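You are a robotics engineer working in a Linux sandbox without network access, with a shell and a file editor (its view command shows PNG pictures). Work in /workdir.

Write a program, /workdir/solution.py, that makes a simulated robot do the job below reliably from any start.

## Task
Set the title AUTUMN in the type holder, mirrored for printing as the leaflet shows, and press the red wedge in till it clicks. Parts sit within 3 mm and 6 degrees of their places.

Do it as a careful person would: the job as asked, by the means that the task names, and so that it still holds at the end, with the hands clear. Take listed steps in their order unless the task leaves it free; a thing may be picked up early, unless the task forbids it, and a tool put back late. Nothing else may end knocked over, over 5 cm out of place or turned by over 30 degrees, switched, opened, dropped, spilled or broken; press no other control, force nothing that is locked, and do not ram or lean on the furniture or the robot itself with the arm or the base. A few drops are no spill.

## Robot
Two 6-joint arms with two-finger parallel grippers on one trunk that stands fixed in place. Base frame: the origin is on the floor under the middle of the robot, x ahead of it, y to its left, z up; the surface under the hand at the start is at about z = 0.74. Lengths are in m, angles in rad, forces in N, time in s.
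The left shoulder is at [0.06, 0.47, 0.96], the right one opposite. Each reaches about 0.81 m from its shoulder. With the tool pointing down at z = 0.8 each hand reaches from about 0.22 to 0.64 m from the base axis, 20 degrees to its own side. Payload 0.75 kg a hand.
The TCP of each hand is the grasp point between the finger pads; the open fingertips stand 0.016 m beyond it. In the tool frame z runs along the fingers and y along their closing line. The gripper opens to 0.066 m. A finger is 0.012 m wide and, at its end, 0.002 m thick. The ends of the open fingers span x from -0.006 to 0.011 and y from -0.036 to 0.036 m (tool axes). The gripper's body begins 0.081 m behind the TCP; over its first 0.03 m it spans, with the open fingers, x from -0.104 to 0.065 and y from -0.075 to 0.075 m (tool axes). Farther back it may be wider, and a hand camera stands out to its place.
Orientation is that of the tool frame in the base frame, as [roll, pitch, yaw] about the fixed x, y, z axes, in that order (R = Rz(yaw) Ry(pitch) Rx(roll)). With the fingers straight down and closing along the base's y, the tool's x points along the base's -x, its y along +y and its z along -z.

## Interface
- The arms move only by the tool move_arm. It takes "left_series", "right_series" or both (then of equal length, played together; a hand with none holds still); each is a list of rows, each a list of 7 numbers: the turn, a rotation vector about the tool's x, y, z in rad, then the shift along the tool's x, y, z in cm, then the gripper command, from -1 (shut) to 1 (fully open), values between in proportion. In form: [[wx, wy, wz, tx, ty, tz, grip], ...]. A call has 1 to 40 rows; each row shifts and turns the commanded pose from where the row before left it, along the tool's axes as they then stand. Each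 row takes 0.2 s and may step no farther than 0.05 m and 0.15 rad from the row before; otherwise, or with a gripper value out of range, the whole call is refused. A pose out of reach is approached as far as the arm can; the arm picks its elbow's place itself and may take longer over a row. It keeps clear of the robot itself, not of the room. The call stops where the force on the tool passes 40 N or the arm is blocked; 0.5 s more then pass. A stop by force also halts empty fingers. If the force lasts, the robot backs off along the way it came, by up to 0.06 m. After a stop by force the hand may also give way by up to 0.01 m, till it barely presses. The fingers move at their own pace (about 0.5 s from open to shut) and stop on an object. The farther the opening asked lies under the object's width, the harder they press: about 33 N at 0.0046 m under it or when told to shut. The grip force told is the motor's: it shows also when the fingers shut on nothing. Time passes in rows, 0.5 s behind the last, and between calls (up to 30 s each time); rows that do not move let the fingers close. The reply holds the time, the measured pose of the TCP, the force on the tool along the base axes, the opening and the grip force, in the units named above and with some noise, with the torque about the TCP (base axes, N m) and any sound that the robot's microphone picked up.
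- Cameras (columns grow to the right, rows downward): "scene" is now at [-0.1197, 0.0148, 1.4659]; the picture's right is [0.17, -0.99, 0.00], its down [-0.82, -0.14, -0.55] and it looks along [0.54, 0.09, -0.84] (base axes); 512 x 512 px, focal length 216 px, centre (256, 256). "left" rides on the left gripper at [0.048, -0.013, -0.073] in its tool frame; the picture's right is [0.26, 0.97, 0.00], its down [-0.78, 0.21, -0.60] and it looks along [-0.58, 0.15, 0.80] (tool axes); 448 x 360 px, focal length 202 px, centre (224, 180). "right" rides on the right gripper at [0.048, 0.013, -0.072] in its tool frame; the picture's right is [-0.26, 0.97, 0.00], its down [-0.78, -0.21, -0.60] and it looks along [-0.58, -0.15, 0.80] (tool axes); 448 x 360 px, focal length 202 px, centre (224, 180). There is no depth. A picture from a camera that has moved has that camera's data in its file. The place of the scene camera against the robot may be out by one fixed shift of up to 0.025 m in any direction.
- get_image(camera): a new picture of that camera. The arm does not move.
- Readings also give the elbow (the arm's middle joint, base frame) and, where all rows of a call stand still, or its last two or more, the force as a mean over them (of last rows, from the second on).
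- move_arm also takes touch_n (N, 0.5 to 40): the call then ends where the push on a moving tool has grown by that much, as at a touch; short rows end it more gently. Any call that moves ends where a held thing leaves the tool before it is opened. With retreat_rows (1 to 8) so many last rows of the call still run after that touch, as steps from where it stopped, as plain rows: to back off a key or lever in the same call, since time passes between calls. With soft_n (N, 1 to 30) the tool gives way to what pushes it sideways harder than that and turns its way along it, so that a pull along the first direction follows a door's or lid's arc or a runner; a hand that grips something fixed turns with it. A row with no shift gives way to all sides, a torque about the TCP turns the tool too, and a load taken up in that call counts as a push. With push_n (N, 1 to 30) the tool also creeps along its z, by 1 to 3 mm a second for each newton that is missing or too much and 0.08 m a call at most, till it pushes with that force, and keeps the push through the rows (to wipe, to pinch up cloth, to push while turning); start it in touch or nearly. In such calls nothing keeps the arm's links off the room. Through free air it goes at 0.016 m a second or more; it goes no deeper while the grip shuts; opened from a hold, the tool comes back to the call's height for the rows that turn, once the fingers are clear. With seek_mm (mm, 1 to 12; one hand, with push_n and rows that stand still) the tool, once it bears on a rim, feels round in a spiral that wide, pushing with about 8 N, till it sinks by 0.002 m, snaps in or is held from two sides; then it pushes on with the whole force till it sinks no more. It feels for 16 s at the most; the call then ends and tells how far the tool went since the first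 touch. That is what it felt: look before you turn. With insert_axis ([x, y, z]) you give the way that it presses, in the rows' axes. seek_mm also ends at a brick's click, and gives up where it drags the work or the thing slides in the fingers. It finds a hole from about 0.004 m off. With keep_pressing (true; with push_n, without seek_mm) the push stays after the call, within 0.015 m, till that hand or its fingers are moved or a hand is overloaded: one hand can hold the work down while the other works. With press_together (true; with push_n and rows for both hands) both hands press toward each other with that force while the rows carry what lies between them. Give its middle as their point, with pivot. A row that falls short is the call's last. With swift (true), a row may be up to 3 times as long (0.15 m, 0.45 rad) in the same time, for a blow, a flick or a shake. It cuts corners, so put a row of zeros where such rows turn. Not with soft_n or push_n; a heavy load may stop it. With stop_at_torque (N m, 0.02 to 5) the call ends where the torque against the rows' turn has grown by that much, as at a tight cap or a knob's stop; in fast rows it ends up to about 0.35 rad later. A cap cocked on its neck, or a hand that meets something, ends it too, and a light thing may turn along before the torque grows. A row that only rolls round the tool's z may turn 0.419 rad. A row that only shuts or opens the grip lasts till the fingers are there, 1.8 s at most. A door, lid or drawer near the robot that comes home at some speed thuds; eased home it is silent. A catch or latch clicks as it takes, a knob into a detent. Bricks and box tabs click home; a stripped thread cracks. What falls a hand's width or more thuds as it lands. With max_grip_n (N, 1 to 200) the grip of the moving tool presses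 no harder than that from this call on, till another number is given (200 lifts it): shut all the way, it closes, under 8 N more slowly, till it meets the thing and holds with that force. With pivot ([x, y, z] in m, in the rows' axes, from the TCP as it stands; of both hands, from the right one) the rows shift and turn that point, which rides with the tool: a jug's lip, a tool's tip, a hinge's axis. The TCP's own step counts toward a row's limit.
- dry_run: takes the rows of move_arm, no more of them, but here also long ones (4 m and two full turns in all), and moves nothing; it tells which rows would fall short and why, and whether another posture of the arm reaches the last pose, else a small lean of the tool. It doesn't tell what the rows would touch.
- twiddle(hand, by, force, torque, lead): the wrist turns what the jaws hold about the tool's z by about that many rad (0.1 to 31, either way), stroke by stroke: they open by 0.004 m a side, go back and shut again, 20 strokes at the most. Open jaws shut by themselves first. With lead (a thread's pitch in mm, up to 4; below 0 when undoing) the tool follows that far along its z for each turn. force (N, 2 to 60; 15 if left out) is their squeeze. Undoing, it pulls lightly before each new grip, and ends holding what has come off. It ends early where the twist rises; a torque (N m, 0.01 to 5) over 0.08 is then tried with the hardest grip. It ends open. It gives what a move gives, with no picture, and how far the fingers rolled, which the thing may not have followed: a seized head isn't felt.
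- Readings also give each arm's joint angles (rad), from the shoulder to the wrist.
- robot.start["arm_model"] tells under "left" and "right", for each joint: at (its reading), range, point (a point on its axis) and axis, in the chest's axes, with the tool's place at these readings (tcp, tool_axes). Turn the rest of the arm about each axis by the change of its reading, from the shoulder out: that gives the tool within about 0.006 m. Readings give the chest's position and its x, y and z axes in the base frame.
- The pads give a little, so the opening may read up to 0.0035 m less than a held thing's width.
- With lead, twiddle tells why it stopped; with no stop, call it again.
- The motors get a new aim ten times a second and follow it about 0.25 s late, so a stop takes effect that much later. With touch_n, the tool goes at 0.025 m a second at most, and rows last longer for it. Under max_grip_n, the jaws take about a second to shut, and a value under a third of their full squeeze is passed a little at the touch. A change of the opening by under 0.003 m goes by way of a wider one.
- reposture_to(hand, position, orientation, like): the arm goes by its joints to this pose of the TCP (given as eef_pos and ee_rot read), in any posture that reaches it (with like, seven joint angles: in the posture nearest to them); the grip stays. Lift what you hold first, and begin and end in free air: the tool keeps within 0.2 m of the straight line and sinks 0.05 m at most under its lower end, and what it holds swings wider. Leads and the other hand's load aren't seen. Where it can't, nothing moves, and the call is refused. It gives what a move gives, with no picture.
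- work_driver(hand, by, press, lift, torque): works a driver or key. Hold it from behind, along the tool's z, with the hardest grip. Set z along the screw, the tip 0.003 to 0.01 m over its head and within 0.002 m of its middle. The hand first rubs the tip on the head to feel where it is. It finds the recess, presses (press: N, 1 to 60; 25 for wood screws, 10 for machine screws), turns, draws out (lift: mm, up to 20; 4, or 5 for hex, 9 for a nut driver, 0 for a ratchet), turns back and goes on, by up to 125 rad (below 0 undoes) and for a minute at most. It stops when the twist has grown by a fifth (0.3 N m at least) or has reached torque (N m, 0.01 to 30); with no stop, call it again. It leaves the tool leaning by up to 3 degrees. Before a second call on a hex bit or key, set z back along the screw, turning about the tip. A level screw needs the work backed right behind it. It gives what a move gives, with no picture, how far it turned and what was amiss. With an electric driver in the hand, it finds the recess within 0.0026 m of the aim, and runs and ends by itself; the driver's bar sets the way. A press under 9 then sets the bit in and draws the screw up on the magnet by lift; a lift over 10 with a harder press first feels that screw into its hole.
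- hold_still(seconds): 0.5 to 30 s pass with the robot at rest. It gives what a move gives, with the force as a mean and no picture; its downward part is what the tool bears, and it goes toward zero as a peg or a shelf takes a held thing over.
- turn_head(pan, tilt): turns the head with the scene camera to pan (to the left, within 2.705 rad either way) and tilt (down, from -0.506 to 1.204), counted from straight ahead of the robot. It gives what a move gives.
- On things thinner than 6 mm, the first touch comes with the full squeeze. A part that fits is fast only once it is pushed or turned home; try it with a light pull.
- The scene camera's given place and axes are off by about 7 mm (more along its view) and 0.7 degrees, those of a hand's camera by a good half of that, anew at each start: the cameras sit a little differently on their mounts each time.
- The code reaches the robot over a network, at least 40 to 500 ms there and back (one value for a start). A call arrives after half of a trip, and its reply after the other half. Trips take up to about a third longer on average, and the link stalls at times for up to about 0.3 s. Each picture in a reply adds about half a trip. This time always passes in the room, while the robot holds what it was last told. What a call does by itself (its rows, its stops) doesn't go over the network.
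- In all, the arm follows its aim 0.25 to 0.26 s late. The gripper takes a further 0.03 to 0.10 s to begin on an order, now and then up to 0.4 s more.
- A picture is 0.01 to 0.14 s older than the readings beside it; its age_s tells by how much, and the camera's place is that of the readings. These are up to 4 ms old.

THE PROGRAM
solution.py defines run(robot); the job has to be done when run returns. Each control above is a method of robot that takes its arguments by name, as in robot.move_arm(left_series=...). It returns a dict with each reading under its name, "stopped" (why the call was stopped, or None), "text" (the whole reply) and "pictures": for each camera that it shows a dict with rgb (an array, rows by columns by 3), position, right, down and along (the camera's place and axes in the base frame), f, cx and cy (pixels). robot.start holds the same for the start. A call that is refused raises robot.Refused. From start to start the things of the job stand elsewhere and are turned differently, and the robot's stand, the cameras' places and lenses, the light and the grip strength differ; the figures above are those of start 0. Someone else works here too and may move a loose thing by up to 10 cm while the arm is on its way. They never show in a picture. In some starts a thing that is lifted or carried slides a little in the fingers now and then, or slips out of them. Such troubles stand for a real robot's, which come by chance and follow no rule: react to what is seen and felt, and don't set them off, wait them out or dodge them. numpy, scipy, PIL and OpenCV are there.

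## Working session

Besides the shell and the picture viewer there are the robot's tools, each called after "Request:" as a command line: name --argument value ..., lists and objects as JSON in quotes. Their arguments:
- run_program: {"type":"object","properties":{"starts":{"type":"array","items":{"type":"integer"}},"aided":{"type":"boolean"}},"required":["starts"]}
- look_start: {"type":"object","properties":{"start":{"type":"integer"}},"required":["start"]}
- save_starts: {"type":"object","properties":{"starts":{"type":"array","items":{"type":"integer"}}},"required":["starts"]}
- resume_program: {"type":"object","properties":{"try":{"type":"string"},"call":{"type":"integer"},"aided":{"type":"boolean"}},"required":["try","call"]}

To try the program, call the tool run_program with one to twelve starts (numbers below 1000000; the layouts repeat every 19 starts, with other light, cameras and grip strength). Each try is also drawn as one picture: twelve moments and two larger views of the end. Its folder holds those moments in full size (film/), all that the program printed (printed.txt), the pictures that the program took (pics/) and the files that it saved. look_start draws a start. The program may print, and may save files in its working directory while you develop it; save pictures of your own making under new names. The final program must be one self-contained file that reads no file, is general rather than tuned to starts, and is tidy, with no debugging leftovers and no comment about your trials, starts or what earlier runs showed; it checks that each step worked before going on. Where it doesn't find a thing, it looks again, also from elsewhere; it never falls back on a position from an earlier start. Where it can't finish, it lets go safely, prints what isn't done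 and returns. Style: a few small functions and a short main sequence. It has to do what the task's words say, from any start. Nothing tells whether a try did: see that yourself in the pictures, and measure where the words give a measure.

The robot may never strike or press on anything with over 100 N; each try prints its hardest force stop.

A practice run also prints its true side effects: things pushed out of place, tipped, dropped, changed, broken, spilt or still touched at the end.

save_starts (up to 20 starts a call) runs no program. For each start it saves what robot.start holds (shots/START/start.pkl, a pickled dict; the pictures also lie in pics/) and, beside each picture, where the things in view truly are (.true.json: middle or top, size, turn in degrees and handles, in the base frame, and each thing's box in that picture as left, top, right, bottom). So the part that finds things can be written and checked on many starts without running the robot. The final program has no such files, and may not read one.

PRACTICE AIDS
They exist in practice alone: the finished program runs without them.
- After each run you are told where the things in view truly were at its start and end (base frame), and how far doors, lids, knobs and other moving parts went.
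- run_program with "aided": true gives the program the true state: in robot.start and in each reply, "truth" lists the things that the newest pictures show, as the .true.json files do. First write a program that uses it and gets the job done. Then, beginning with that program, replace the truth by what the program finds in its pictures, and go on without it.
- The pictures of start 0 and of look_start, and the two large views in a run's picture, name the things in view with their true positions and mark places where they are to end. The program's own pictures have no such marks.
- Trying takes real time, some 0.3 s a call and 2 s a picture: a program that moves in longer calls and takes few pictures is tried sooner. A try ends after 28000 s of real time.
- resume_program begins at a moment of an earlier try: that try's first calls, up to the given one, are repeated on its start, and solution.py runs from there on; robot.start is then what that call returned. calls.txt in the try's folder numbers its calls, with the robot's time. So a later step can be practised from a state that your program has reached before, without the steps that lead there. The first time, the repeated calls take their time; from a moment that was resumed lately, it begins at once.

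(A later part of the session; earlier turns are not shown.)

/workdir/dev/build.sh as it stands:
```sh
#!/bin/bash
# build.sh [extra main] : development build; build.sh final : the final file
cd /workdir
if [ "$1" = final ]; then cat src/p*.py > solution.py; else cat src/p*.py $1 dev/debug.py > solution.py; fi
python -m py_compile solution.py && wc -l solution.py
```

```bash
cd /workdir; cat src/p9*.py; cat dev/m_drop.py; cat dev/debug.py
```

```text
# ---------------------------------------------------------------- grips and plans

ROW = [*TITLE, "wedge"]
SLOTS = np.array([STOP - sum(WIDTH[kind] + 0.25 for kind in ROW[:n + 1]) + WIDTH[ROW[n]] / 2 for n in range(len(TITLE))] + [7.5 - STOP]) * MM
TIPS, TIP_HEIGHT = [(-0.003, 0, 0.016), (0.007, 0, 0.016)], 0.0115
LEANS = (0, 10, -10, 20, -20, 25, -25, 30, -30, 35, -35, 40, -40)

# tool: the tool's pose in the part's frame. width: what the fingers close on.
Grip = namedtuple("Grip", "arm tool opening width")


def grips(world, kind, turns=(0, 180)):
    """The ways to hold a part by its upper half. Narrow parts are held off their middle, clear of their neighbour in the row."""
    for arm, turn, lean, play in itertools.product(world.arms, turns, LEANS, (16, 9)):
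        tool, width = pointing((0, 0, 0), turn * DEG, lean * DEG), WIDTH[kind] if turn % 180 else DEPTH
        tool[:3, 3] = -apply(tool, PAD)
        tool[0, 3] -= np.clip(12.5 - WIDTH[kind] / 2, 0, 4) * MM * (turn % 180 == 0)
        tool[2, 3] += TIP_HEIGHT - apply(tool, TIPS)[:, 2].min()
        yield Grip(arm, tool, (width + play) * MM, width * MM)


def stray_grips(world, kind):
    """The ways to hold a part from any side, also over an edge, as is needed to turn it over."""
    middle, size = SHAPES[kind].corners.mean(0), np.ptp(SHAPES[kind].corners, axis=0)
    for arm, turn, lean in itertools.product(world.arms, QUARTER_TURNS, (0, 22, 45, 68)):
        tool = turn @ pitch(lean * DEG)
        tool[:3, 3] = middle - 0.24 * size * tool[:3, 2] - apply(tool, PAD)
        width = abs(size @ tool[:3, 1])
        yield Grip(arm, tool, width + 0.012, width)


def ease(heights, grip, T, tips=True):
    """Up to 1 where a grip has reach and room to spare with the part at this pose; below 0 where it has none."""
    tool = T @ grip.tool
    reach = min(grip.arm.reserve(tool), grip.arm.reserve(up(HOVER) @ tool)) / 0.15
    return reach if reach < 0 else min(reach, clearance(heights, tool, hand_points(grip.opening, tips)) / 0.01, 1)


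def merit(world, grip, *eases):
    """Ranks grips by their tightest spot. Better are upright and wide-open ones, a steep view, the hand at work, and untried ones."""
    bonus = -0.5 * (1 + grip.tool[2, 2]) + 10 * (grip.opening - grip.width) + min(grip.tool[2, 0] + 0.17, 0) + 0.05 * (grip.arm is world.active)
    return min(eases) * np.exp(bonus) * 0.7 ** sum(np.abs(tool - grip.tool).max() < 0.2 for tool in grip.arm.tried)


def slot_pose(world, x, z=FLOOR * MM, y=0):
    return world.holder.pose() @ pose((x, y, z))


def setting_ease(world, heights, grip, index):
    """The ease of a grip at a slot; less where the fingers lean over the row."""
    fitting = abs(grip.tool[1, 1]) > 0.9 and apply(grip.tool, TIPS)[:, 2].min() > TIP_HEIGHT - 0.001
    return fitting * ease(heights, grip, slot_pose(world, SLOTS[index]), False) * (1 + 0.6 * min(grip.tool[0, 2], 0))


def setting_grips(world, index):
    """The grips with which a part can go into its slot, each with its ease there."""
    heights = world.heights()
    eases = [(setting_ease(world, heights, grip, index), grip) for grip in grips(world, ROW[index])]
    if max(value for value, _ in eases) <= 0:
        raise Setback(f"no hand reaches the place of the {ROW[index]}")
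    return [(value, grip) for value, grip in eases if value > 0]


def free_spots(world, heights):
    """Places to put a part down, apart from each other; those first that both hands reach."""
    spots, chosen = grid(np.arange(0.26, 0.52, 0.015), np.arange(-0.25, 0.25, 0.015), [TABLE]), []
    room = at(cv2.distanceTransform((heights == 0).astype(np.uint8), cv2.DIST_L2, 3), spots)
    for n in np.argsort(norm(spots[:, :2] - (0.35, 0), axis=1) - 3 * MM * np.minimum(room, 48)):
        if at(world.table.roomy, spots[n]) and room[n] > 28 and all(norm(spots[n] - spot) > 0.025 for spot in chosen):
            chosen.append(spots[n])
    return chosen[:20]


def relays(world, part, face, taking, onward):
    """Plans (merit, taking grip, pose) to lay a part on a free spot on one of its faces, where an onward grip can take it."""
    heights, lying = world.heights(but=part), up(-apply(face, part.shape.corners)[:, 2].min()) @ face
    taking, onward = (sorted(((value, grip) for value, grip in ways if value > 0 and (face @ grip.tool)[2, 2] < -0.6),
                             key=lambda way: -merit(world, way[1], way[0]))[:6] for ways in (taking, onward))
    for spot, turn in itertools.product(free_spots(world, heights) if taking else [], np.arange(0, 360, 30) * DEG):
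        T = pose(spot) @ yaw(turn) @ lying
        after = max([merit(world, grip, value, ease(heights, grip, T)) for value, grip in onward] + [0.001])
        effort = norm(gap(part.pose(), T) * (0.5, 0.5, 0.5, 0.01, 0.01, 0.01))
        for value, grip in taking:
            yield merit(world, grip, value, ease(heights, grip, T)) * after * np.exp(-effort), grip, T


def plan_relay(world, part, taking, setting):
    """The best way to stand a part where a setting grip can take it, or else to lay it where it can be stood up."""
    plans = [plan for plan in relays(world, part, FACES[0], taking, setting) if plan[0] > 0]
    if not plans:
        righting = [(1, grip) for grip in stray_grips(world, part.kind) if grip.tool[2, 2] < -0.6]
        plans = [plan for face in FACES[1:] for plan in relays(world, part, face, taking, righting) if plan[0] > 0]
    return max(plans, key=lambda plan: plan[0], default=(0, None, None))


def plan(world, kind, setting):
    """Chooses a part and a grip: one that can set it, or else one that can bring it to a better spot. Strays come first."""
    parts, plans = [part for part in world.loose(kind) if part.is_stray()] or world.loose(kind), []
    for part in parts:
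        heights = world.heights(but=part)
        for flip in (np.eye(4), yaw(np.pi))[:1 + (kind == "wedge")]:
            plans += [(merit(world, grip, value, ease(heights, grip, part.pose() @ flip)), part, flip, grip) for value, grip in setting]
    if max(plan[0] for plan in plans) < 0.5 * max(merit(world, grip, value) for value, grip in setting):
        for part in parts:
            heights, ways = world.heights(but=part), stray_grips(world, kind) if part.is_stray() else grips(world, kind, (0, 90, 180, 270))
            value, grip, _ = plan_relay(world, part, [(ease(heights, grip, part.pose()), grip) for grip in ways], setting)
            plans.append((value / 2, part, np.eye(4), grip))
    value, part, flip, grip = max(plans, key=lambda plan: plan[0])
    if value <= 0:
        raise Setback(f"no hand can take the {kind}")
    part.base = part.base @ flip
    return part, grip


# ---------------------------------------------------------------- handling

FINE, ROUGH = spread((1.5, 0.4, 1.2), (1, 1.5, 0.6)), spread(1.2, 1.5)


def pick(world, part, grip):
    """Looks at a part from just over it and again between the fingers, then takes it, unless it has proved to lie otherwise."""
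    arm, kind, world.last_place = grip.arm, part.kind, part.pose()[:3, 3]
    arm.tried.append(grip.tool)
    travel(world, arm, up(HOVER) @ part.pose() @ grip.tool, grip.opening)
    for height in (HOVER, 0):
        expected = part.pose()
        world.look(arm)
        if part not in world.parts or height and not part.seen:
            raise Setback(f"the {kind} isn't where it was")
        if (part.kind != kind or np.any(np.abs(gap(expected, part.pose())) > spread(10, 15))
                or height and ease(world.heights(but=part), grip, part.pose()) < 0):
            return lift(arm, HOVER - height)
        if height:
            arm.settle(up(0.02) @ part.pose(), inv(grip.tool), spread(2.5, 3))
        arm.settle(part.pose(), inv(grip.tool), ROUGH * (1.5 if height else 1))
    if np.any(np.abs(gap(part.pose(), arm.pose() @ inv(grip.tool))) > spread(5, 6)):
        raise Setback(f"the fingers don't get round the {kind}")
    arm.set_opening(0)
    if abs(arm.opening + 0.0015 - grip.width) > 0.004:
        arm.set_opening(grip.opening)
        raise Setback(f"the fingers didn't close on the {kind}")
    part.grip, part.steady, part.taken_from = grip, not part.is_stray(), part.pose()
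    hold(arm, part, inv(arm.pose()) @ part.pose())


def watch(world, part, slide=1.0):
    """Measures how the held part sits in the fingers: it is steady if it shows there, neither turned nor slid aside."""
    world.belief.blur(part.own, IN_HAND * (1, 0.2, 1, 0.2, 1, 0.2) * slide)
    world.look(part.parent)
    part.steady = part.seen and np.all(np.abs(gap(inv(part.grip.tool), part.local())) < spread((5, 5, 9), 15))


def carry(world, part, T):
    travel(world, part.parent, T @ inv(part.local()))
    watch(world, part)


def release(part, opening):
    """Opens the fingers and lifts them off the part."""
    arm = part.parent
    part.put(part.pose(), spread(1, 1))
    arm.set_opening(opening)
    lift(arm)


def put_down(world, part, setting=()):
    """Puts the held part on a free spot, from where one of the setting grips can take it; failing that, back where it was.
    If it wasn't held steadily, it has to be found anew."""
    arm, grip, steady = part.parent, part.grip._replace(tool=inv(part.local())), part.steady
    value, _, spot = plan_relay(world, part, [(1, grip)], setting)
    spot = spot if value else part.taken_from
    carry(world, part, up(HOVER + 0.004) @ spot)
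    if value and ease(world.heights(), grip, spot) < 0:
        return
    level = part.local() @ inv(spot) @ pose(spot[:3, 3])
    arm.settle(up(0.007) @ pose(spot[:3, 3]), level, spread(3, 1.5))
    arm.settle(pose(spot[:3, 3]), level, spread((3, 3, 1), (1.5, 1.5, 3)), 3)
    release(part, grip.opening)
    part.put(spot, LYING)
    if not steady:
        world.lose(part)


def check_entry(world, part):
    """Measures the held part against the holder, which has to show in this picture or the one before."""
    shown = world.holder_shows()
    world.belief.blur(world.holder.own, spread((0.3, 0.3, 0), (0, 0, 0.2)))
    watch(world, part, 0.3)
    if not part.steady or not (shown or world.holder_shows()):
        raise Setback(f"the {part.kind} and the holder don't both show where they should")


def enter(world, part, x):
    """Lowers the held part between the rails; where it lands on one, tries again a little to the side."""
    arm, side = part.parent, 0
    arm.settle(slot_pose(world, x, 0.042), part.local(), spread(2, 2))
    check_entry(world, part)
    for aside in (0, 0.4, 0.8, 0, -0.5, 1.2, -1):
        arm.settle(slot_pose(world, x, (RAIL_TOP + 4) * MM, side * aside * MM), part.local(), FINE * 1.5)
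        check_entry(world, part)
        arm.settle(slot_pose(world, x, (RAIL_TOP + 2) * MM, side * aside * MM), part.local(), FINE)
        sag = arm.sag
        arm.settle(slot_pose(world, x, (RAIL_TOP - 4) * MM, side * aside * MM), part.local(), FINE * 1.5, 3)
        check_entry(world, part)
        _, y, z = gap(world.holder.pose(), part.pose())[:3]
        if z < (RAIL_TOP - 2) * MM:
            return sag
        side = side or -np.sign(y)
    raise Setback(f"the {part.kind} doesn't go between the rails")


def row_end(world):
    """Where the row ends along the holder."""
    return min([STOP * MM] + [part.local()[0, 3] - WIDTH[part.kind] * MM / 2 for part in world.row()])


def set_part(world, part, index):
    """Brings the held part over the holder; from there puts it in clear of the row, slides it up to it and lets go."""
    arm, half, is_block = part.parent, WIDTH[part.kind] * MM / 2, part.kind != "wedge"
    x = max(row_end(world) - half - 0.007, (row_end(world) - STOP * MM) / 2)
    if norm(gap(slot_pose(world, x, 0.053), part.pose())[:3]) > 0.018:
        return carry(world, part, slot_pose(world, x, 0.053))
    sag = enter(world, part, x)
    x = SLOTS[index]
    arm.settle(slot_pose(world, x, (FLOOR + 2 - is_block) * MM), part.local(), spread((0.7, 1.2, 1.5), 1.5), 5)
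    arm.relax(sag)
    x = gap(world.holder.pose(), part.pose())[0]
    release(part, 0.04)
    part.put(pose((x, 0, FLOOR * MM)), spread(1, 1), world.holder)
    world.row_checked = False


def poke(world, start, end):
    """Moves the shut fingertips by steps from one point (x, z) of the holder to another, till it clicks or the force grows."""
    heights, way = world.heights(), np.subtract(end, start) / norm(np.subtract(end, start))
    ways = [grip._replace(tool=up(-TIP_HEIGHT) @ grip.tool, opening=0) for grip in grips(world, "wedge", (90, 270))]
    grip = max(ways, key=lambda grip: merit(world, grip, ease(heights, grip, slot_pose(world, *end), False)))
    arm, tip, latched = grip.arm, inv(grip.tool), world.latched()
    arm.tried.append(grip.tool)
    travel(world, arm, slot_pose(world, start[0], 0.06) @ grip.tool, 0.04)
    world.look(arm)
    if not world.holder_shows():
        raise Setback("the holder doesn't show where it should")
    arm.set_opening(0)
    arm.settle(slot_pose(world, start[0], 0.045), tip, ROUGH)
    arm.settle(slot_pose(world, *start), tip, ROUGH)
    sag = arm.sag
    for _ in range(16):
        left = (end - gap(world.holder.pose(), arm.pose() @ tip)[[0, 2]]) @ way
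        if left > 0.5 * MM and arm.force[2] < 25 and world.latched() == latched:
            arm.settle(slot_pose(world, *(end - way * max(left - 0.003, 0))), tip, spread((0.4, 2, 0.4), 2), 1, 25)
    arm.relax(sag)
    lift(arm)
    world.row_checked = False


def press_down(world, part):
    """Presses on a block's face, or on the wedge till it clicks. If that has been in vain, the last part is to come out again."""
    part.presses += 1
    if part.presses > 3 and part is world.row()[-1]:
        return part.put(part.pose(), spread(3, 4))
    x, top = (SLOTS[-1] - MM, WEDGE_HIGH - 4) if part.kind == "wedge" else (part.local()[0, 3], TYPE_HIGH)
    poke(world, (x, 0.045), (x, (FLOOR + top - 1) * MM))


def look_at_row(world):
    """Measures the row from above, from up to three places. Gives the parts that don't show."""
    unseen = world.row()
    world.belief.blur(world.holder.own, spread((1.5, 1.5, 0), (0, 0, 0.7)))
    for vary in range(3):
        for part in unseen:
            if part.kind == "wedge":
                part.put(pose((SLOTS[-1], 0, FLOOR * MM)), spread((1, 0.7, 1.5), 2), world.holder)
            else:
                part.put(part.local(), spread((2, 0.7, 1), 2) * (1 + vary), world.holder)
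        if unseen and look_at(world, np.mean([part.pose()[:3, 3] for part in unseen], axis=0), vary):
            unseen = [part for part in unseen if not part.seen]
    return unseen


def check_row(world):
    """Presses down what stands proud or doesn't show, and pushes up what has stayed behind."""
    unseen, row = look_at_row(world), world.row()
    for part in row[:len(TITLE) if world.latched() else None]:
        miss = gap(pose((0, 0, (FLOOR + (part.kind == "wedge")) * MM)), part.local())
        if part in unseen or miss[2] > 2.5 * MM or norm(miss[3:]) > 7 * DEG:
            return press_down(world, part)
    if 0 < len(row) <= len(TITLE):
        home = SLOTS[len(row) - 1] - WIDTH[row[-1].kind] * MM / 2
        if row_end(world) < home - 0.003:
            return poke(world, (row_end(world) - 0.01, 0.031), (home - 0.004, 0.031))
    world.row_checked = True


# ---------------------------------------------------------------- the job

def advance(world):
    """Does the next thing: checks the row, presses the wedge, or finds, takes, moves or sets the part for the first empty slot."""
    index, held = len(world.row()), world.held()
    if not held and not world.row_checked:
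        return check_row(world)
    if index == len(ROW):
        return press_down(world, world.row()[-1])
    kind, setting = ROW[index], setting_grips(world, index)
    if not held and len(world.loose(kind)) < ROW[index:].count(kind):
        return search(world, kind)
    if not held:
        return pick(world, *plan(world, kind, setting))
    if held[0].steady and setting_ease(world, world.heights(), held[0].grip, index) > 0.4 * max(value for value, _ in setting):
        return set_part(world, held[0], index)
    put_down(world, held[0], setting)


def recover(world):
    """Lifts the hand. A part that has left the fingers is forgotten, and one that is loose in them is put down."""
    world.row_checked = False
    for part in world.held():
        if part.parent.opening < part.grip.width - 0.006:
            world.lose(part)
    lift(world.active)
    for part in world.held():
        if not part.steady:
            put_down(world, part)


def is_done(world):
    return len(world.row()) == len(ROW) and world.latched() and world.row_checked


def work(world):
    """Goes on till the job is done or has long been stuck. After a setback it looks over the whole table anew."""
    furthest, stuck, fresh = 0, 0, False
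    while not is_done(world) and stuck < 70:
        try:
            if not fresh:
                if world.setbacks:
                    recover(world)
                survey(world)
                for part in world.held():
                    part.steady = False
            fresh = True
            advance(world)
        except Setback as trouble:
            print(f"Setback: {trouble}.")
            fresh, world.setbacks, stuck = False, world.setbacks + 1, stuck + 4
        stuck += 1
        if len(world.row()) > furthest:
            furthest, stuck = len(world.row()), 0
            for arm in world.arms:
                arm.tried.clear()


def withdraw(world):
    """Puts down what is still held and takes the hands clear."""
    for _ in range(4):
        with contextlib.suppress(Setback):
            for part in world.held():
                put_down(world, part)
            if not world.held():
                park(world, world.active)
                return


def report(world):
    missing = ROW[len(world.row()):]
    if is_done(world):
        print(f"{TITLE} is set and the wedge has clicked in.")
    elif missing:
        print(f"Not done: still to be set: {', '.join(missing)}; the wedge isn't pressed in.")
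    else:
        print("Not done: " + ("the row doesn't show as seated." if world.latched() else "the wedge hasn't clicked in."))


def run(robot):
    world = World(robot)
    work(world)
    withdraw(world)
    report(world)


# ======================================================== development: lets parts fall on purpose to try the recovery
_carry=carry; DROPS=dict(done=set(),rng=None)
def carry(world,part,T):
    arm=part.parent; index=len(world.row())
    if DROPS['rng'] is None: DROPS['rng']=np.random.default_rng(int(abs(world.robot.start['left_eef_pos'][0])*1e5))
    rng=DROPS['rng']
    DROPS.setdefault("which",(int(rng.integers(0,6)),6))
    if index in DROPS["done"] or index not in DROPS["which"]: return _carry(world,part,T)
    DROPS['done'].add(index)
    over_holder=norm(T[:2,3]-world.holder.pose()[:2,3])<0.085 and rng.random()<0.5
    if not over_holder:
        value,_,spot=plan_relay(world,part,[(1,part.grip)],[])
        T=up(0.045)@spot
        best=None
        for ang in rng.permutation([-55,-45,45,55]):
            T2=T@pose((0,0,0.012))@pitch(ang*DEG)@pose((0,0,-0.012)); tool=T2@inv(part.local())
            if arm.reserve(tool)>0.05 and clearance(world.heights(),tool,hand_points(0.05))>0.01: best=T2; break
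        T=best if best is not None else T
    else:
        T=T@pose(np.r_[rng.normal(0,0.005,2),0])@yaw(rng.normal(0,10)*DEG)
    travel(world,arm,T@inv(part.local()))
    print('DROP',part.kind,'holder' if over_holder else 'table')
    arm.set_opening(0.05); lift(arm,0.01); arm.set_opening(0)
    raise Setback('let fall')


# ======================================================== development only
import pickle, time, os, traceback
np.set_printoptions(suppress=True, linewidth=200, precision=3)
import builtins
TRACE=open('trace.txt','w')
def print(*a,**k):
    builtins.print(*a,file=TRACE,flush=True)
    t=' '.join(map(str,a))
    if not t.startswith((' ','>','left joints','right joints')): builtins.print(t[-400:])
def draw(w,arm,view,rgb,s=2):
    o=cv2.resize(np.ascontiguousarray((255*(rgb/255.)**0.7).astype(np.uint8)),None,fx=s,fy=s,interpolation=cv2.INTER_CUBIC)
    c,_=cv2.findContours(cv2.resize(view.free,None,fx=s,fy=s,interpolation=0),cv2.RETR_LIST,cv2.CHAIN_APPROX_SIMPLE); cv2.drawContours(o,c,-1,(0,0,255),1)
    for t in w.things():
        T=inv(arm.camera())@t.pose()
        e,ol=visible_edges(view,t.shape,T,w.blockers(arm,t),t.parent is not arm)
        for p in view.project(apply(T,e[:,:2].mean(1))): cv2.circle(o,tuple(int(x) for x in ((p+.5)*s-.5)*16),16,(0,255,0) if t.seen else (255,0,255),-1,cv2.LINE_AA,4)
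        if len(e):
            p=view.project(T[:3,3])*s; f=DBG['fits'].get(id(t))
            cv2.putText(o,t.kind+(' %.2f'%f.matched if f else ''),(int(np.clip(p[0],0,800))+20,int(np.clip(p[1],40,700))-20),0,0.6,(255,255,0),2)
    return o
DBG=dict(n=0,calls=0,fits={},truth=None,log=[])
def mmdeg(g): return '['+' '.join('%.1f'%x for x in g/spread(1,1))+']'
def snapshot(w):
    return pickle.dumps(dict(x=w.belief.x,P=w.belief.P.astype(np.float64),active=w.active and w.active.side,
        arms=[{k:v for k,v in vars(a).items() if k not in('belief','robot','reply','sounds')} for a in w.arms],
        things=[dict({k:v for k,v in vars(t).items() if k not in('belief','parent','grip')},grip=getattr(t,'grip',None) and (t.grip.arm.side,*t.grip[1:]),parent=t.parent and (t.parent.side if isinstance(t.parent,Arm) else 'holder')) for t in w.things()]))
_vinit=View.__init__
def vinit(v,pic): _vinit(v,pic); v.pic=pic; v.fits={}; v.call=DBG['calls']; v.truth=DBG['truth']; DBG['view']=v
View.__init__=vinit
_winit=World.__init__
def winit(w,r): _winit(w,r); DBG['world']=w
World.__init__=winit
_bf=best_fit
def best_fit(*a,**k): DBG['last']=_bf(*a,**k); return DBG['last']
_fo=World.follow
def fo(w,view,arm,t):
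    DBG['last']=None; DBG['view']=view; r=_fo(w,view,arm,t)
    if DBG['last'] is not None: view.fits[id(t)]=DBG['last']
    return r
World.follow=fo
_ab=World.absorb
def ab(w,arm,t,fit): DBG['view'].fits[id(t)]=fit; return _ab(w,arm,t,fit)
World.absorb=ab
_mf=World.mask_fingers
def mf(w,v,arm): DBG['view']=v; _mf(w,v,arm)
World.mask_fingers=mf
_study=World.study
def study(w,view,arm):
    n=DBG['n']; DBG['n']+=1; t0=time.time(); pic=view.pic; DBG['view']=view; view.tool=arm.pose(); view.before=snapshot(w)
    DBG['log'].append(dict(n=n,call=view.call,side=arm.side,before=view.before,truth=view.truth,png=cv2.imencode('.png',pic['rgb'])[1],f=pic['f'],cx=pic['cx'],cy=pic['cy']))
    _study(w,view,arm); F=DBG['fits']=view.fits
    print('  look',n,'call',view.call,arm.side[0],'%.1fs'%(time.time()-t0),' '.join('%s%s%.2f/%d'%(t.kind,'+' if t.seen else '-',F[id(t)].matched,F[id(t)].count) for t in w.things() if id(t) in F and F[id(t)].count),'jump',mmdeg(gap(view.tool,arm.pose())),
        *['| held in holder '+mmdeg(gap(w.holder.pose(),t.pose()))+' in hand '+mmdeg(w.belief.x[t.own]) for t in w.held(arm) if w.holder and norm(t.pose()[:2,3]-w.holder.pose()[:2,3])<0.09])
    cv2.imwrite('v%03d.jpg'%n,draw(w,arm,view,pic['rgb'])[...,::-1],[cv2.IMWRITE_JPEG_QUALITY,88])
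World.study=study
class Spy:
    def __init__(s,r): s.r=r; s.start=r.start; s.Refused=r.Refused
    def __getattr__(s,name):
        def f(**kw):
            out=getattr(s.r,name)(**kw); DBG['calls']+=1
            if out.get('truth'): DBG['truth']=out['truth']
            odd=[l for l in out.get('text','').split('\n') if not l.startswith(('left_','right_','left j','right j','time_s','chest','head pan')) and name!='get_image']
            if out.get('stopped') or odd: print('!! call',DBG['calls'],str(odd)[:200])
            return out
        return f
_cr=check_row
def check_row(w):
    n=DBG['n']; _cr(w)
    print('  row',w.row_checked,*['%s%s'%(p.kind[0],mmdeg(gap(np.eye(4),p.local()))) for p in w.row()])
_fih=World.find_in_hand
def fih(w,view,arm,p):
    T=p.local(); _fih(w,view,arm,p); print('!! find_in_hand look',DBG['n']-1,p.kind,p.seen,mmdeg(gap(T,p.local())))
World.find_in_hand=fih
_rs=World.stray_guesses
def rs(w,view,arm,kind,place):
    out=_rs(w,view,arm,kind,place); print('  strays look',DBG['n']-1,kind,len(out)); return out
World.stray_guesses=rs
_ww=which_way_up
def which_way_up(*a):
    s,T,d=_ww(*a); print('  way up %.1f at %s up %s z %s'%(s,T[:3,3],T[2,:3].round(2),T[:3,2].round(2))); return s,T,d
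_settle=Arm.settle
def settle(a,target,point=np.eye(4),*k,**kw):
    c=DBG['calls']; e0=gap(target,a.pose()@point); r=_settle(a,target,point,*k,**kw)
    if VERBOSE: print('    settle',DBG['calls']-c,'' if np.abs(gap(target,a.pose()@point)/k[0]).max()<1 else 'FAIL','from',mmdeg(e0),'to',mmdeg(gap(target,a.pose()@point)),'F',a.force)
    return r
Arm.settle=settle
_follow=Arm.follow
def follow(a,path,*k,**kw):
    q0,a0=a.q,a.aim; _follow(a,path,*k,**kw)
    DBG['moves'].append((DBG['calls'],a.side,q0,path,a.q,a0,a.aim,a.sag.copy()))
    if VERBOSE>1: print('      follow ask',((path[-1]-q0)*1e3).round(1),'miss',((a.q-path[-1])*1e3).round(1),'play',((a.aim-a.q-a.sag)*1e3).round().astype(int))
Arm.follow=follow
DBG['moves']=[]
VERBOSE=2
def traced(name):
    f=globals().get(name)
    if f is None: return
    def g(*a,**k):
        print('>',name,'call',DBG['calls'],*[np.array(x)*1e3 if type(x) is tuple else x.kind if isinstance(x,Thing) else ('%s lean %d open %d'%(x.arm.side,round(np.degrees(np.arcsin(np.clip(x.tool[2,0],-1,1)))),x.opening*1e3)) if type(x).__name__=='Grip' else x if isinstance(x,str) else x[:3,3] if getattr(x,'shape',None)==(4,4) else '' for x in a])
        try: return f(*a,**k)
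        except Setback as e:
            print('  SETBACK in',name,':',e); raise
    globals()[name]=g
for _n in('survey','search','pick','put_down','set_part','poke','press_down','carry','recover','find_stray','withdraw','look_at','plan','press_wedge','check_row'): traced(_n)
def dreport(w):
    for t in w.things():
        T=t.pose(); print('  ',t.kind,T[:3,3],'yaw %.1f'%np.degrees(np.arctan2(T[1,0],T[0,0])),'clar %d'%t.clarity,'in holder '+mmdeg(gap(np.eye(4),t.local())) if t.parent and t.parent is w.holder else '')
    for a in w.arms:
        e=w.belief.x[a.cols]; print(' ',a.side,'joints',(e[:6]/DEG).round(1),'base',mmdeg(e[6:12]),'tool',mmdeg(e[12:18]),'mount',mmdeg(w.belief.x[a.mount_cols]))
_run=run
def run(robot):
    t0=time.time()
    try: _run(Spy(robot))
    except Exception: print('CRASH',traceback.format_exc())
    w=DBG.get('world')
    if w:
        dreport(w); m=np.dstack([np.clip(w.heights()*3000,0,255),w.table.roomy*60,np.clip(w.heights()*3000,0,255)]).astype(np.uint8)
        cv2.imwrite('map.png',np.ascontiguousarray(m[200:1200,150:750].transpose(1,0,2)[::-1,::-1]))
        pickle.dump(dict(log=DBG['log'],table=dict(leaflet=w.table.leaflet.astype(np.float16),roomy=w.table.roomy,bare=w.table.bare),moves=DBG['moves'],end=snapshot(w)),open('log.pkl','wb'))
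    print('latched',w.latched(),'row',''.join(p.kind[0] for p in w.row()),'done: calls',DBG['calls'],'looks',DBG['n'],'real %.0fs'%(time.time()-t0))
```

```bash
cd /workdir; cp -r src src_bak5; dev/build.sh dev/m_drop.py; python -m pyflakes solution.py 2>/dev/null | head; cat dev/tr2.py; cat dev/ed.py
```

```text
1687 solution.py
# tr2.py run : compact sequence of steps
import sys,re
for run in sys.argv[1:]:
    s=''
    for l in open(f'/workdir/runs/{run}/trace.txt'):
        w=l.split()
        if l.startswith('> '): s+=' '+w[1]+(':'+w[4] if len(w)>4 and w[4][0].isalpha() else '')
        elif l.startswith('  look '): last=w[1]; s+='' 
        elif l.startswith(('Setback','DROP','CRASH')): s+=f' <<{l.strip()[:60]} @{last}>>'
        elif 'heard' in l: s+=' {'+re.search(r'heard: (\w+)',l)[1]+'}'
    s=re.sub(r'set_part:(\w+) carry:\w+ set_part:\w+',r'SET:\1',s); s=re.sub(r'put_down:(\w+) carry:\w+',r'PUT:\1',s); s=re.sub(r' plan:\w+','',s); s=s.replace('check_row look_at','chk').replace(' look_at','.').replace('Setback: ','').replace('recover survey','RS')
    print('==',run,s[:2500])
def sub(f,a,b):
    f='/workdir/src/'+[x for x in __import__('os').listdir('/workdir/src') if x.startswith(f)][0] if f[0]=='p' else f
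    s=open(f).read(); assert s.count(a)>=1,(f,a); open(f,'w').write(s.replace(a,b))
def cut(f,a,b,new):
    f='/workdir/src/'+[x for x in __import__('os').listdir('/workdir/src') if x.startswith(f)][0] if f[0]=='p' else f
    s=open(f).read(); i=s.index(a); j=s.index(b,i) if b else len(s); open(f,'w').write(s[:i]+new+s[j:])
```

Request:
run_program --starts '[2010,2013,2014,2016,2017,2018]' --aided true

```text
start 2010: the program ran to its end; ended at 839 s after 450 calls; force stops 0; side effects: none; picture: runs/024_start2010/film.png
truly, at the start (base frame, m): type holder middle [0.54, -0.118, 0.753], turned -89.0 degrees; letter-a type block middle [0.364, 0.052, 0.752], turned -61.0 degrees; letter-u type block middle [0.487, -0.317, 0.752], turned -120.0 degrees; letter-t type block middle [0.428, -0.28, 0.752], turned 60.0 degrees; letter-u type block middle [0.491, 0.03, 0.752], turned 99.0 degrees; letter-m type block middle [0.363, -0.334, 0.752], turned -143.0 degrees; letter-n type block middle [0.463, -0.108, 0.752], turned 0.0 degrees; locking wedge middle [0.553, 0.026, 0.75], turned -15.0 degrees; letter-w type block middle [0.376, -0.117, 0.752], turned -86.0 degrees; stove pillar middle [0.396, -0.431, 0.773], turned -90.0 degrees; letter-v type block middle [0.431, -0.055, 0.752], turned -95.0 degrees; stove pillar middle [0.396, -0.477, 0.773], turned -90.0 degrees; stove pillar middle [0.396, -0.523, 0.773], turned -90.0 degrees; pillar rack middle [0.396, -0.5, 0.746], turned -90.0 degrees; seal handle middle [0.396, -0.569, 0.777], turned -90.0 degrees; tealight middle [0.536, -0.475, 0.747], turned -90.0 degrees
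truly, at the end (base frame, m): type holder middle [0.539, -0.119, 0.753], turned -89.0 degrees; letter-a type block middle [0.54, -0.189, 0.766], turned -89.0 degrees; letter-u type block middle [0.541, -0.165, 0.766], turned -89.0 degrees; letter-t type block middle [0.54, -0.143, 0.766], turned -89.0 degrees; letter-u type block middle [0.539, -0.121, 0.766], turned -89.0 degrees; letter-m type block middle [0.539, -0.094, 0.766], turned -89.0 degrees; letter-n type block middle [0.538, -0.065, 0.766], turned -89.0 degrees; locking wedge middle [0.538, -0.043, 0.764], turned -89.0 degrees; stove pillar middle [0.396, -0.431, 0.773], turned -90.0 degrees; stove pillar middle [0.396, -0.477, 0.773], turned -90.0 degrees; stove pillar middle [0.396, -0.523, 0.773], turned -90.0 degrees; pillar rack middle [0.396, -0.5, 0.746], turned -90.0 degrees; seal handle middle [0.396, -0.569, 0.777], turned -90.0 degrees; letter-w type block middle [0.376, -0.117, 0.752], turned -86.0 degrees; tealight middle [0.536, -0.475, 0.747], turned -90.0 degrees; door lever middle [0.656, 0.362, 1.021], turned to -0.0 degrees (shut 0.0, open 40.0)
truly, parts that move: door lever turns from 0 (shut) to 40 (open) degrees: -0 at the start, -0 to -0 on the way, -0 at the end
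Setback: the T isn't where it was.
DROP U table
Setback: let fall.
DROP wedge table
Setback: let fall.
!! call 444 ['heard: snap']
AUTUMN is set and the wedge has clicked in.
latched True row AUTUMNw done: calls 450 looks 105 real 965s

start 2013: the program ran to its end; ended at 1120 s after 507 calls; force stops 0; side effects: none; picture: runs/024_start2013/film.png
truly, at the start (base frame, m): type holder middle [0.491, -0.002, 0.753], turned -89.0 degrees; letter-a type block middle [0.404, 0.05, 0.752], turned 38.0 degrees; letter-u type block middle [0.381, -0.09, 0.752], turned -141.0 degrees; letter-t type block middle [0.453, -0.237, 0.752], turned 122.0 degrees; letter-u type block middle [0.298, -0.205, 0.752], turned 173.0 degrees; letter-m type block middle [0.381, -0.281, 0.752], turned -113.0 degrees; letter-n type block middle [0.33, 0.12, 0.752], turned -85.0 degrees; locking wedge middle [0.313, 0.054, 0.75], turned -152.0 degrees; letter-w type block middle [0.326, -0.067, 0.752], turned -86.0 degrees; letter-v type block middle [0.381, -0.005, 0.752], turned -95.0 degrees; stove pillar middle [0.346, -0.381, 0.773], turned -90.0 degrees; door lever middle [0.606, 0.411, 1.021], turned to -0.0 degrees (shut 0.0, open 40.0); stove pillar middle [0.346, -0.427, 0.773], turned -90.0 degrees; type leaflet middle [0.644, -0.038, 0.873], turned -92.0 degrees; stove pillar middle [0.346, -0.473, 0.773], turned -90.0 degrees; pillar rack middle [0.346, -0.45, 0.746], turned -90.0 degrees
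truly, at the end (base frame, m): type holder middle [0.491, -0.002, 0.753], turned -89.0 degrees; letter-a type block middle [0.493, -0.073, 0.766], turned -89.0 degrees; letter-u type block middle [0.492, -0.049, 0.766], turned -89.0 degrees; letter-t type block middle [0.492, -0.027, 0.766], turned -89.0 degrees; letter-u type block middle [0.491, -0.005, 0.766], turned -89.0 degrees; letter-m type block middle [0.491, 0.022, 0.766], turned -89.0 degrees; letter-n type block middle [0.49, 0.051, 0.766], turned -89.0 degrees; locking wedge middle [0.49, 0.073, 0.764], turned 92.0 degrees; stove pillar middle [0.346, -0.381, 0.773], turned -90.0 degrees; stove pillar middle [0.346, -0.427, 0.773], turned -90.0 degrees; stove pillar middle [0.346, -0.473, 0.773], turned -90.0 degrees; pillar rack middle [0.346, -0.45, 0.746], turned -90.0 degrees; seal handle middle [0.346, -0.519, 0.777], turned -90.0 degrees; tealight middle [0.486, -0.425, 0.747], turned -90.0 degrees; square seal head middle [0.361, -0.6, 0.75], turned -78.0 degrees; door lever middle [0.606, 0.411, 1.021], turned to -0.0 degrees (shut 0.0, open 40.0)
truly, parts that move: door lever turns from 0 (shut) to 40 (open) degrees: -0 at the start, -0 to -0 on the way, -0 at the end
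DROP U table
Setback: let fall.
DROP wedge holder
Setback: let fall.
Setback: no hand can take the wedge.
!! call 428 ['the left forearm leant on something, up to 5 N']
!! call 429 ['the left forearm leant on something, up to 5 N']
!! call 430 ['the left forearm leant on something, up to 8 N']
!! call 431 ['the left forearm leant on something, up to 9 N']
!! call 432 ['the left forearm leant on something, up to 16 N']
!! call 433 ['the left forearm leant on something, up to 11 N']
!! call 434 ['the left forearm leant on something, up to 11 N']
!! call 435 ['the left forearm leant on something, up to 12 N']
!! call 436 ['the left forearm leant on something, up to 12 N']
!! call 437 ['the left forearm leant on something, up to 13 N']
!! call 439 ['the left forearm leant on something, up to 13 N']
!! call 440 ['the left forearm leant on something, up to 14 N']
!! call 441 ['the left forearm leant on something, up to 17 N']
!! call 442 ['the left forearm leant on something, up to 17 N']
!! call 443 ['the left forearm leant on something, up to 17 N']
!! call 444 ['the left forearm leant on something, up to 18 N']
!! call 445 ['the left forearm leant on something, up to 18 N']
!! call 446 ['the left forearm leant on something, up to 21 N']
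!! call 501 ['heard: snap']
AUTUMN is set and the wedge has clicked in.
latched True row AUTUMNw done: calls 507 looks 126 real 1192s

start 2014: the program ran to its end; ended at 882 s after 408 calls; force stops 0; side effects: none; picture: runs/024_start2014/film.png
truly, at the start (base frame, m): type holder middle [0.494, -0.007, 0.753], turned -90.0 degrees; letter-a type block middle [0.449, 0.27, 0.752], turned 141.0 degrees; letter-u type block middle [0.356, -0.209, 0.752], turned -26.0 degrees; letter-t type block middle [0.354, -0.146, 0.752], turned -127.0 degrees; letter-u type block middle [0.322, -0.03, 0.752], turned -39.0 degrees; letter-m type block middle [0.487, -0.167, 0.752], turned -175.0 degrees; letter-n type block middle [0.474, 0.183, 0.752], turned 28.0 degrees; locking wedge middle [0.312, 0.091, 0.75], turned 79.0 degrees; stove pillar middle [0.346, -0.281, 0.773], turned -90.0 degrees; stove pillar middle [0.346, -0.327, 0.773], turned -90.0 degrees; letter-v type block middle [0.381, 0.095, 0.752], turned -95.0 degrees; letter-w type block middle [0.326, 0.033, 0.752], turned -86.0 degrees; stove pillar middle [0.346, -0.373, 0.773], turned -90.0 degrees; pillar rack middle [0.346, -0.35, 0.746], turned -90.0 degrees; seal handle middle [0.346, -0.419, 0.777], turned -90.0 degrees; tealight middle [0.486, -0.325, 0.747], turned -90.0 degrees
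truly, at the end (base frame, m): type holder middle [0.494, -0.007, 0.753], turned -91.0 degrees; letter-a type block middle [0.493, -0.077, 0.766], turned -91.0 degrees; letter-u type block middle [0.494, -0.009, 0.766], turned -91.0 degrees; letter-t type block middle [0.494, -0.031, 0.766], turned -91.0 degrees; letter-u type block middle [0.494, -0.053, 0.766], turned -91.0 degrees; letter-m type block middle [0.494, 0.018, 0.766], turned -91.0 degrees; letter-n type block middle [0.495, 0.047, 0.766], turned -91.0 degrees; locking wedge middle [0.495, 0.069, 0.764], turned -91.0 degrees; seal handle middle [0.346, -0.419, 0.777], turned -90.0 degrees; stove pillar middle [0.346, -0.373, 0.773], turned -90.0 degrees; stove pillar middle [0.346, -0.327, 0.773], turned -90.0 degrees; stove pillar middle [0.346, -0.281, 0.773], turned -90.0 degrees; pillar rack middle [0.346, -0.35, 0.746], turned -90.0 degrees; square seal head middle [0.361, -0.5, 0.75], turned -78.0 degrees; tealight middle [0.486, -0.325, 0.747], turned -90.0 degrees; sealing set board middle [0.466, -0.475, 0.747], turned -90.0 degrees
truly, parts that move: door lever turns from 0 (shut) to 40 (open) degrees: -0 at the start, -0 to -0 on the way, -0 at the end
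DROP U holder
Setback: let fall.
DROP wedge table
Setback: let fall.
!! call 400 ['heard: snap']
AUTUMN is set and the wedge has clicked in.
latched True row AUTUMNw done: calls 408 looks 109 real 999s

start 2016: the program ran to its end; ended at 1547 s after 640 calls; force stops 0; side effects: none; picture: runs/024_start2016/film.png
truly, at the start (base frame, m): type holder middle [0.534, -0.026, 0.753], turned -95.0 degrees; letter-a type block middle [0.504, 0.121, 0.752], turned -136.0 degrees; letter-u type block middle [0.342, -0.11, 0.752], turned -156.0 degrees; letter-t type block middle [0.502, -0.275, 0.752], turned -94.0 degrees; letter-u type block middle [0.416, 0.146, 0.752], turned -80.0 degrees; letter-m type block middle [0.416, -0.191, 0.752], turned 70.0 degrees; letter-n type block middle [0.41, -0.115, 0.752], turned -139.0 degrees; locking wedge middle [0.48, 0.177, 0.75], turned 81.0 degrees; letter-v type block middle [0.431, 0.045, 0.752], turned -95.0 degrees; letter-w type block middle [0.376, -0.017, 0.752], turned -86.0 degrees; type leaflet middle [0.695, 0.005, 0.873], turned -90.0 degrees
truly, at the end (base frame, m): type holder middle [0.533, -0.026, 0.753], turned -95.0 degrees; letter-a type block middle [0.526, -0.097, 0.766], turned -95.0 degrees; letter-u type block middle [0.529, -0.073, 0.766], turned -95.0 degrees; letter-t type block middle [0.531, -0.051, 0.766], turned -95.0 degrees; letter-u type block middle [0.533, -0.029, 0.766], turned -95.0 degrees; letter-m type block middle [0.536, -0.002, 0.766], turned -95.0 degrees; letter-n type block middle [0.538, 0.028, 0.766], turned -95.0 degrees; locking wedge middle [0.499, 0.077, 0.747], turned 138.0 degrees; stove pillar middle [0.396, -0.377, 0.773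], turned -90.0 degrees; stove pillar middle [0.396, -0.331, 0.773], turned -90.0 degrees; stove pillar middle [0.396, -0.423, 0.773], turned -90.0 degrees; seal handle middle [0.396, -0.469, 0.777], turned -90.0 degrees; pillar rack middle [0.396, -0.4, 0.746], turned -90.0 degrees; square seal head middle [0.411, -0.55, 0.75], turned -78.0 degrees; tealight middle [0.536, -0.375, 0.747], turned -90.0 degrees; sealing set board middle [0.516, -0.525, 0.747], turned -90.0 degrees
truly, parts that move: door lever turns from 0 (shut) to 40 (open) degrees: -0 at the start, -0 to -0 on the way, -0 at the end
DROP A table
Setback: let fall.
DROP wedge holder
Setback: let fall.
Setback: no hand reaches the place of the wedge.
Setback: no hand reaches the place of the wedge.
Setback: no hand reaches the place of the wedge.
Setback: no hand reaches the place of the wedge.
Setback: no hand reaches the place of the wedge.
Setback: no hand reaches the place of the wedge.
Setback: no hand reaches the place of the wedge.
Setback: no hand reaches the place of the wedge.
Setback: no hand reaches the place of the wedge.
Setback: no hand reaches the place of the wedge.
Not done: still to be set: wedge; the wedge isn't pressed in.
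latched False row AUTUMN done: calls 640 looks 171 real 1533s

start 2017: the program ran to its end; ended at 1577 s after 488 calls; force stops 0; side effects: none; picture: runs/024_start2017/film.png
truly, at the start (base frame, m): type holder middle [0.481, -0.049, 0.753], turned -86.0 degrees; letter-a type block middle [0.381, -0.097, 0.752], turned -151.0 degrees; letter-u type block middle [0.5, -0.186, 0.752], turned 62.0 degrees; letter-t type block middle [0.387, -0.197, 0.752], turned 38.0 degrees; letter-u type block middle [0.372, 0.047, 0.752], turned 77.0 degrees; letter-m type block middle [0.302, -0.183, 0.752], turned 33.0 degrees; letter-n type block middle [0.341, 0.11, 0.752], turned -32.0 degrees; locking wedge middle [0.41, 0.17, 0.75], turned 99.0 degrees; stove pillar middle [0.346, -0.381, 0.773], turned -90.0 degrees; letter-w type block middle [0.326, -0.067, 0.752], turned -86.0 degrees; stove pillar middle [0.346, -0.427, 0.773], turned -90.0 degrees; letter-v type block middle [0.381, -0.005, 0.752], turned -95.0 degrees; stove pillar middle [0.346, -0.473, 0.773], turned -90.0 degrees; pillar rack middle [0.346, -0.45, 0.746], turned -90.0 degrees; tealight middle [0.486, -0.425, 0.747], turned -90.0 degrees; type leaflet middle [0.644, -0.055, 0.873], turned -88.0 degrees
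truly, at the end (base frame, m): type holder middle [0.481, -0.049, 0.753], turned -86.0 degrees; letter-a type block middle [0.487, -0.119, 0.766], turned -86.0 degrees; letter-u type block middle [0.485, -0.095, 0.766], turned -86.0 degrees; letter-t type block middle [0.483, -0.073, 0.766], turned -86.0 degrees; letter-u type block middle [0.411, 0.12, 0.755], turned 120.0 degrees; letter-m type block middle [0.302, -0.183, 0.752], turned 33.0 degrees; letter-n type block middle [0.341, 0.11, 0.752], turned -32.0 degrees; locking wedge middle [0.41, 0.17, 0.75], turned 99.0 degrees; stove pillar middle [0.346, -0.381, 0.773], turned -90.0 degrees; stove pillar middle [0.346, -0.427, 0.773], turned -90.0 degrees; stove pillar middle [0.346, -0.473, 0.773], turned -90.0 degrees; pillar rack middle [0.346, -0.45, 0.746], turned -90.0 degrees; seal handle middle [0.346, -0.519, 0.777], turned -90.0 degrees; tealight middle [0.486, -0.425, 0.747], turned -90.0 degrees; square seal head middle [0.361, -0.6, 0.75], turned -78.0 degrees; door lever middle [0.606, 0.412, 1.021], turned to -0.0 degrees (shut 0.0, open 40.0)
truly, parts that move: door lever turns from 0 (shut) to 40 (open) degrees: -0 at the start, -0 to -0 on the way, -0 at the end
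DROP U table
Setback: let fall.
Setback: the U isn't to be seen.
Setback: no hand can take the U.
Setback: the U isn't to be seen.
Setback: no hand can take the U.
Setback: no hand can take the U.
Setback: the U isn't to be seen.
Setback: the U isn't to be seen.
Setback: no hand can take the U.
Setback: the U isn't where it was.
Not done: still to be set: U, M, N, wedge; the wedge isn't pressed in.
latched False row AUT done: calls 488 looks 171 real 1624s

start 2018: the program ran to its end; ended at 1112 s after 528 calls; force stops 0; side effects: none; picture: runs/024_start2018/film.png
truly, at the start (base frame, m): type holder middle [0.488, 0.013, 0.753], turned -92.0 degrees; letter-a type block middle [0.46, 0.254, 0.752], turned -73.0 degrees; letter-u type block middle [0.373, -0.184, 0.752], turned 81.0 degrees; letter-t type block middle [0.295, 0.18, 0.752], turned 128.0 degrees; letter-u type block middle [0.41, -0.06, 0.752], turned -99.0 degrees; letter-m type block middle [0.47, 0.167, 0.752], turned 31.0 degrees; letter-n type block middle [0.401, 0.257, 0.752], turned -11.0 degrees; locking wedge middle [0.32, -0.064, 0.75], turned 62.0 degrees; stove pillar middle [0.346, -0.281, 0.773], turned -90.0 degrees; stove pillar middle [0.346, -0.327, 0.773], turned -90.0 degrees; letter-v type block middle [0.381, 0.095, 0.752], turned -95.0 degrees; letter-w type block middle [0.326, 0.033, 0.752], turned -86.0 degrees; stove pillar middle [0.346, -0.373, 0.773], turned -90.0 degrees; pillar rack middle [0.346, -0.35, 0.746], turned -90.0 degrees; tealight middle [0.486, -0.325, 0.747], turned -90.0 degrees; seal handle middle [0.346, -0.419, 0.777], turned -90.0 degrees
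truly, at the end (base frame, m): type holder middle [0.488, 0.012, 0.753], turned -92.0 degrees; letter-a type block middle [0.485, -0.058, 0.766], turned -92.0 degrees; letter-u type block middle [0.488, 0.01, 0.766], turned -92.0 degrees; letter-t type block middle [0.487, -0.012, 0.766], turned -92.0 degrees; letter-u type block middle [0.486, -0.034, 0.766], turned -92.0 degrees; letter-m type block middle [0.489, 0.037, 0.766], turned -92.0 degrees; letter-n type block middle [0.49, 0.066, 0.766], turned -92.0 degrees; locking wedge middle [0.49, 0.088, 0.764], turned 88.0 degrees; seal handle middle [0.346, -0.419, 0.777], turned -90.0 degrees; stove pillar middle [0.346, -0.373, 0.773], turned -90.0 degrees; stove pillar middle [0.346, -0.327, 0.773], turned -90.0 degrees; stove pillar middle [0.346, -0.281, 0.773], turned -90.0 degrees; pillar rack middle [0.346, -0.35, 0.746], turned -90.0 degrees; square seal head middle [0.361, -0.5, 0.75], turned -78.0 degrees; tealight middle [0.486, -0.325, 0.747], turned -90.0 degrees; sealing set board middle [0.466, -0.475, 0.747], turned -90.0 degrees
DROP M holder
Setback: let fall.
DROP wedge holder
Setback: let fall.
Setback: the wedge isn't to be seen.
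!! call 520 ['heard: snap']
AUTUMN is set and the wedge has clicked in.
latched True row AUTUMNw done: calls 528 looks 128 real 1217s
```

```bash
cd /workdir; python dev/tr2.py 024_start2013 024_start2016 024_start2017; grep -l "leant" runs/*/trace.txt runs/*/printed.txt; grep -n -B12 -A6 "call 428" runs/024_start2013/trace.txt | cut -c1-220; grep -E "^ *4(2[5-9]|3[0-3]|4[4-8])" runs/024_start2013/calls.txt | cut -c1-300
```

```text
== 024_start2013  survey pick:A PUT:A pick:A SET:A chk pick:U SET:U chk pick:T SET:T chk pick:U PUT:U <<DROP U table @31>> <<let fall. @31>> RS chk search:U. find_stray:U..... pick:U PUT:U search:U. pick:U SET:U chk. pick:M PUT:M pick:M SET:M chk. pick:N SET:N chk. pick:wedge set_part:wedge carry:wedge <<DROP wedge holder @77>> <<let fall. @77>> RS chk. search:wedge. find_stray:wedge..... <<no hand can take the wedge. @91>> RS chk. press_down:N poke chk search:wedge. find_stray:wedge..... pick:wedge PUT:wedge search:wedge. find_stray:wedge..... pick:wedge SET:wedge chk. press_down:wedge poke {snap} chk withdraw
== 024_start2016  survey pick:A PUT:A <<DROP A table @7>> <<let fall. @7>> RS check_row search:A. find_stray:A..... pick:A PUT:A search:A. pick:A SET:A chk pick:U SET:U chk poke chk poke chk pick:T SET:T chk pick:U PUT:U pick:U SET:U chk pick:M SET:M chk pick:N PUT:N pick:N SET:N chk. pick:wedge set_part:wedge carry:wedge <<DROP wedge holder @78>> <<let fall. @78>> RS chk. <<no hand reaches the place of the wedge. @86>> RS chk. <<no hand reaches the place of the wedge. @94>> RS chk. <<no hand reaches the place of the wedge. @102>> RS chk. <<no hand reaches the place of the wedge. @110>> RS chk.. press_down:N poke chk.. press_down:N poke chk. <<no hand reaches the place of the wedge. @122>> RS chk. <<no hand reaches the place of the wedge.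 @130>> RS chk. <<no hand reaches the place of the wedge. @138>> RS chk. <<no hand reaches the place of the wedge. @146>> RS chk. <<no hand reaches the place of the wedge. @154>> RS chk. <<no hand reaches the place of the wedge. @162>> RS chk. withdraw
== 024_start2017  survey pick:A SET:A chk pick:U SET:U chk pick:T SET:T chk pick:U PUT:U <<DROP U table @28>> <<let fall. @28>> RS chk search:U. find_stray:U. find_stray:U. find_stray:U. find_stray:U. find_stray:U. find_stray:U. find_stray:U. find_stray:U <<the U isn't to be seen. @43>> RS chk search:U. find_stray:U..... <<no hand can take the U. @56>> RS chk search:U. find_stray:U. find_stray:U. find_stray:U. find_stray:U. find_stray:U. find_stray:U. find_stray:U <<the U isn't to be seen. @70>> RS chk search:U. find_stray:U. find_stray:U. find_stray:U..... <<no hand can take the U. @85>> RS chk search:U. find_stray:U..... <<no hand can take the U. @98>> RS chk search:U. find_stray:U. find_stray:U. find_stray:U. find_stray:U. find_stray:U. find_stray:U. find_stray:U. find_stray:U <<the U isn't to be seen. @113>> RS chk search:U. find_stray:U. find_stray:U. find_stray:U. find_stray:U. find_stray:U. find_stray:U. find_stray:U <<the U isn't to be seen. @127>> RS chk search:U. find_stray:U..... <<no hand can take the U. @140>> RS chk search:U. find_stray:U..... pick:U PUT:U search:U. find_stray:U..... pick:U <<the U isn't where it was. @163>> RS chk withdraw
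runs/024_start2013/trace.txt
runs/024_start2013/printed.txt
600-  look 105 call 421 l 0.9s U+0.84/45 A+0.68/34 T+0.83/37 N+0.65/75 M+0.69/75 U+0.95/40 V+0.85/62 W+0.75/87 holder-0.56/205 jump [1.6 0.1 0.0 -0.5 0.1 0.1]
601-  strays look 105 wedge 0
602-  way up 7.9 at [0.479 0.07  0.774] up [ 1.    0.05 -0.01] z [ 0.5   0.87 -0.01]
603-> look_at call 421  
604-      follow ask [ 159.   122.5 -332.5 -185.   246.8 -379.4] miss [-2.8  0.9 -9.   1.   9.1 -3.4] play [ 2 12 -3 -2  2 -2]
605-  look 106 call 423 l 0.4s N+0.84/72 M+0.97/51 V+0.95/62 W+0.94/93 wedge+0.93/35 holder+0.76/116 jump [-0.0 -0.0 0.5 -0.1 -0.0 -0.1]
606-> plan call 423  wedge 
607-> pick call 423  wedge left lean 40 open 46
608-      follow ask [-324.   -33.4  329.2  901.4 -117.2 -147.8] miss [ 8.5 -7.8  6.9 -4.4 -9.2  6.7] play [ -2  12 -10   2  -1  -1]
609-  look 107 call 425 l 0.7s T-1.00/5 N+0.77/62 M+0.64/59 U+0.83/38 V+1.00/27 wedge+0.68/34 holder+0.64/141 jump [0.9 -1.2 0.5 0.1 0.2 0.1]
610-      follow ask [ -8.8  26.7   0.   15.2 -14.9 -30.9] miss [ 8.1  0.4 -1.2 -1.6  1.4  3.6] play [-10  12  -9   1  -1  -1]
611-      follow ask [-7.9  0.   0.   0.9 -1.1 -2.9] miss [ 7.3 -0.2  1.6  0.3 -1.1  1.1] play [-17  12 -11   1   0  -3]
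612:!! call 428 ['the left forearm leant on something, up to 5 N']
613-      follow ask [-7.7  0.   0.   1.9  0.  -3.1] miss [ 8.6  0.  -0.2  4.  -5.5 -5.6] play [-26  12 -11  -2   5  -1]
614-!! call 429 ['the left forearm leant on something, up to 5 N']
615-      follow ask [-8.6  0.   0.  -4.   6.   5.7] miss [ 8.2  0.6  0.3  6.1 -3.2 -2.2] play [-34  11 -11  -9   8   4]
616-!! call 430 ['the left forearm leant on something, up to 8 N']
617-      follow ask [-8.8  0.   0.  -3.7  3.7  0. ] miss [ 8.7  1.3 -2.5 -0.7  3.1  5.3] play [-43  10  -9  -8   1  -2]
618-!! call 431 ['the left forearm leant on something, up to 9 N']
425 962.0 s get_image
426 964.2 s move_arm
427 965.5 s move_arm
428 966.7 s move_arm
429 968.0 s move_arm
430 969.2 s move_arm
431 970.5 s move_arm
432 972.1 s move_arm
433 973.6 s move_arm
444 987.3 s move_arm
445 988.4 s move_arm
446 997.5 s move_arm
447 997.6 s get_image
448 1000.5 s move_arm
```

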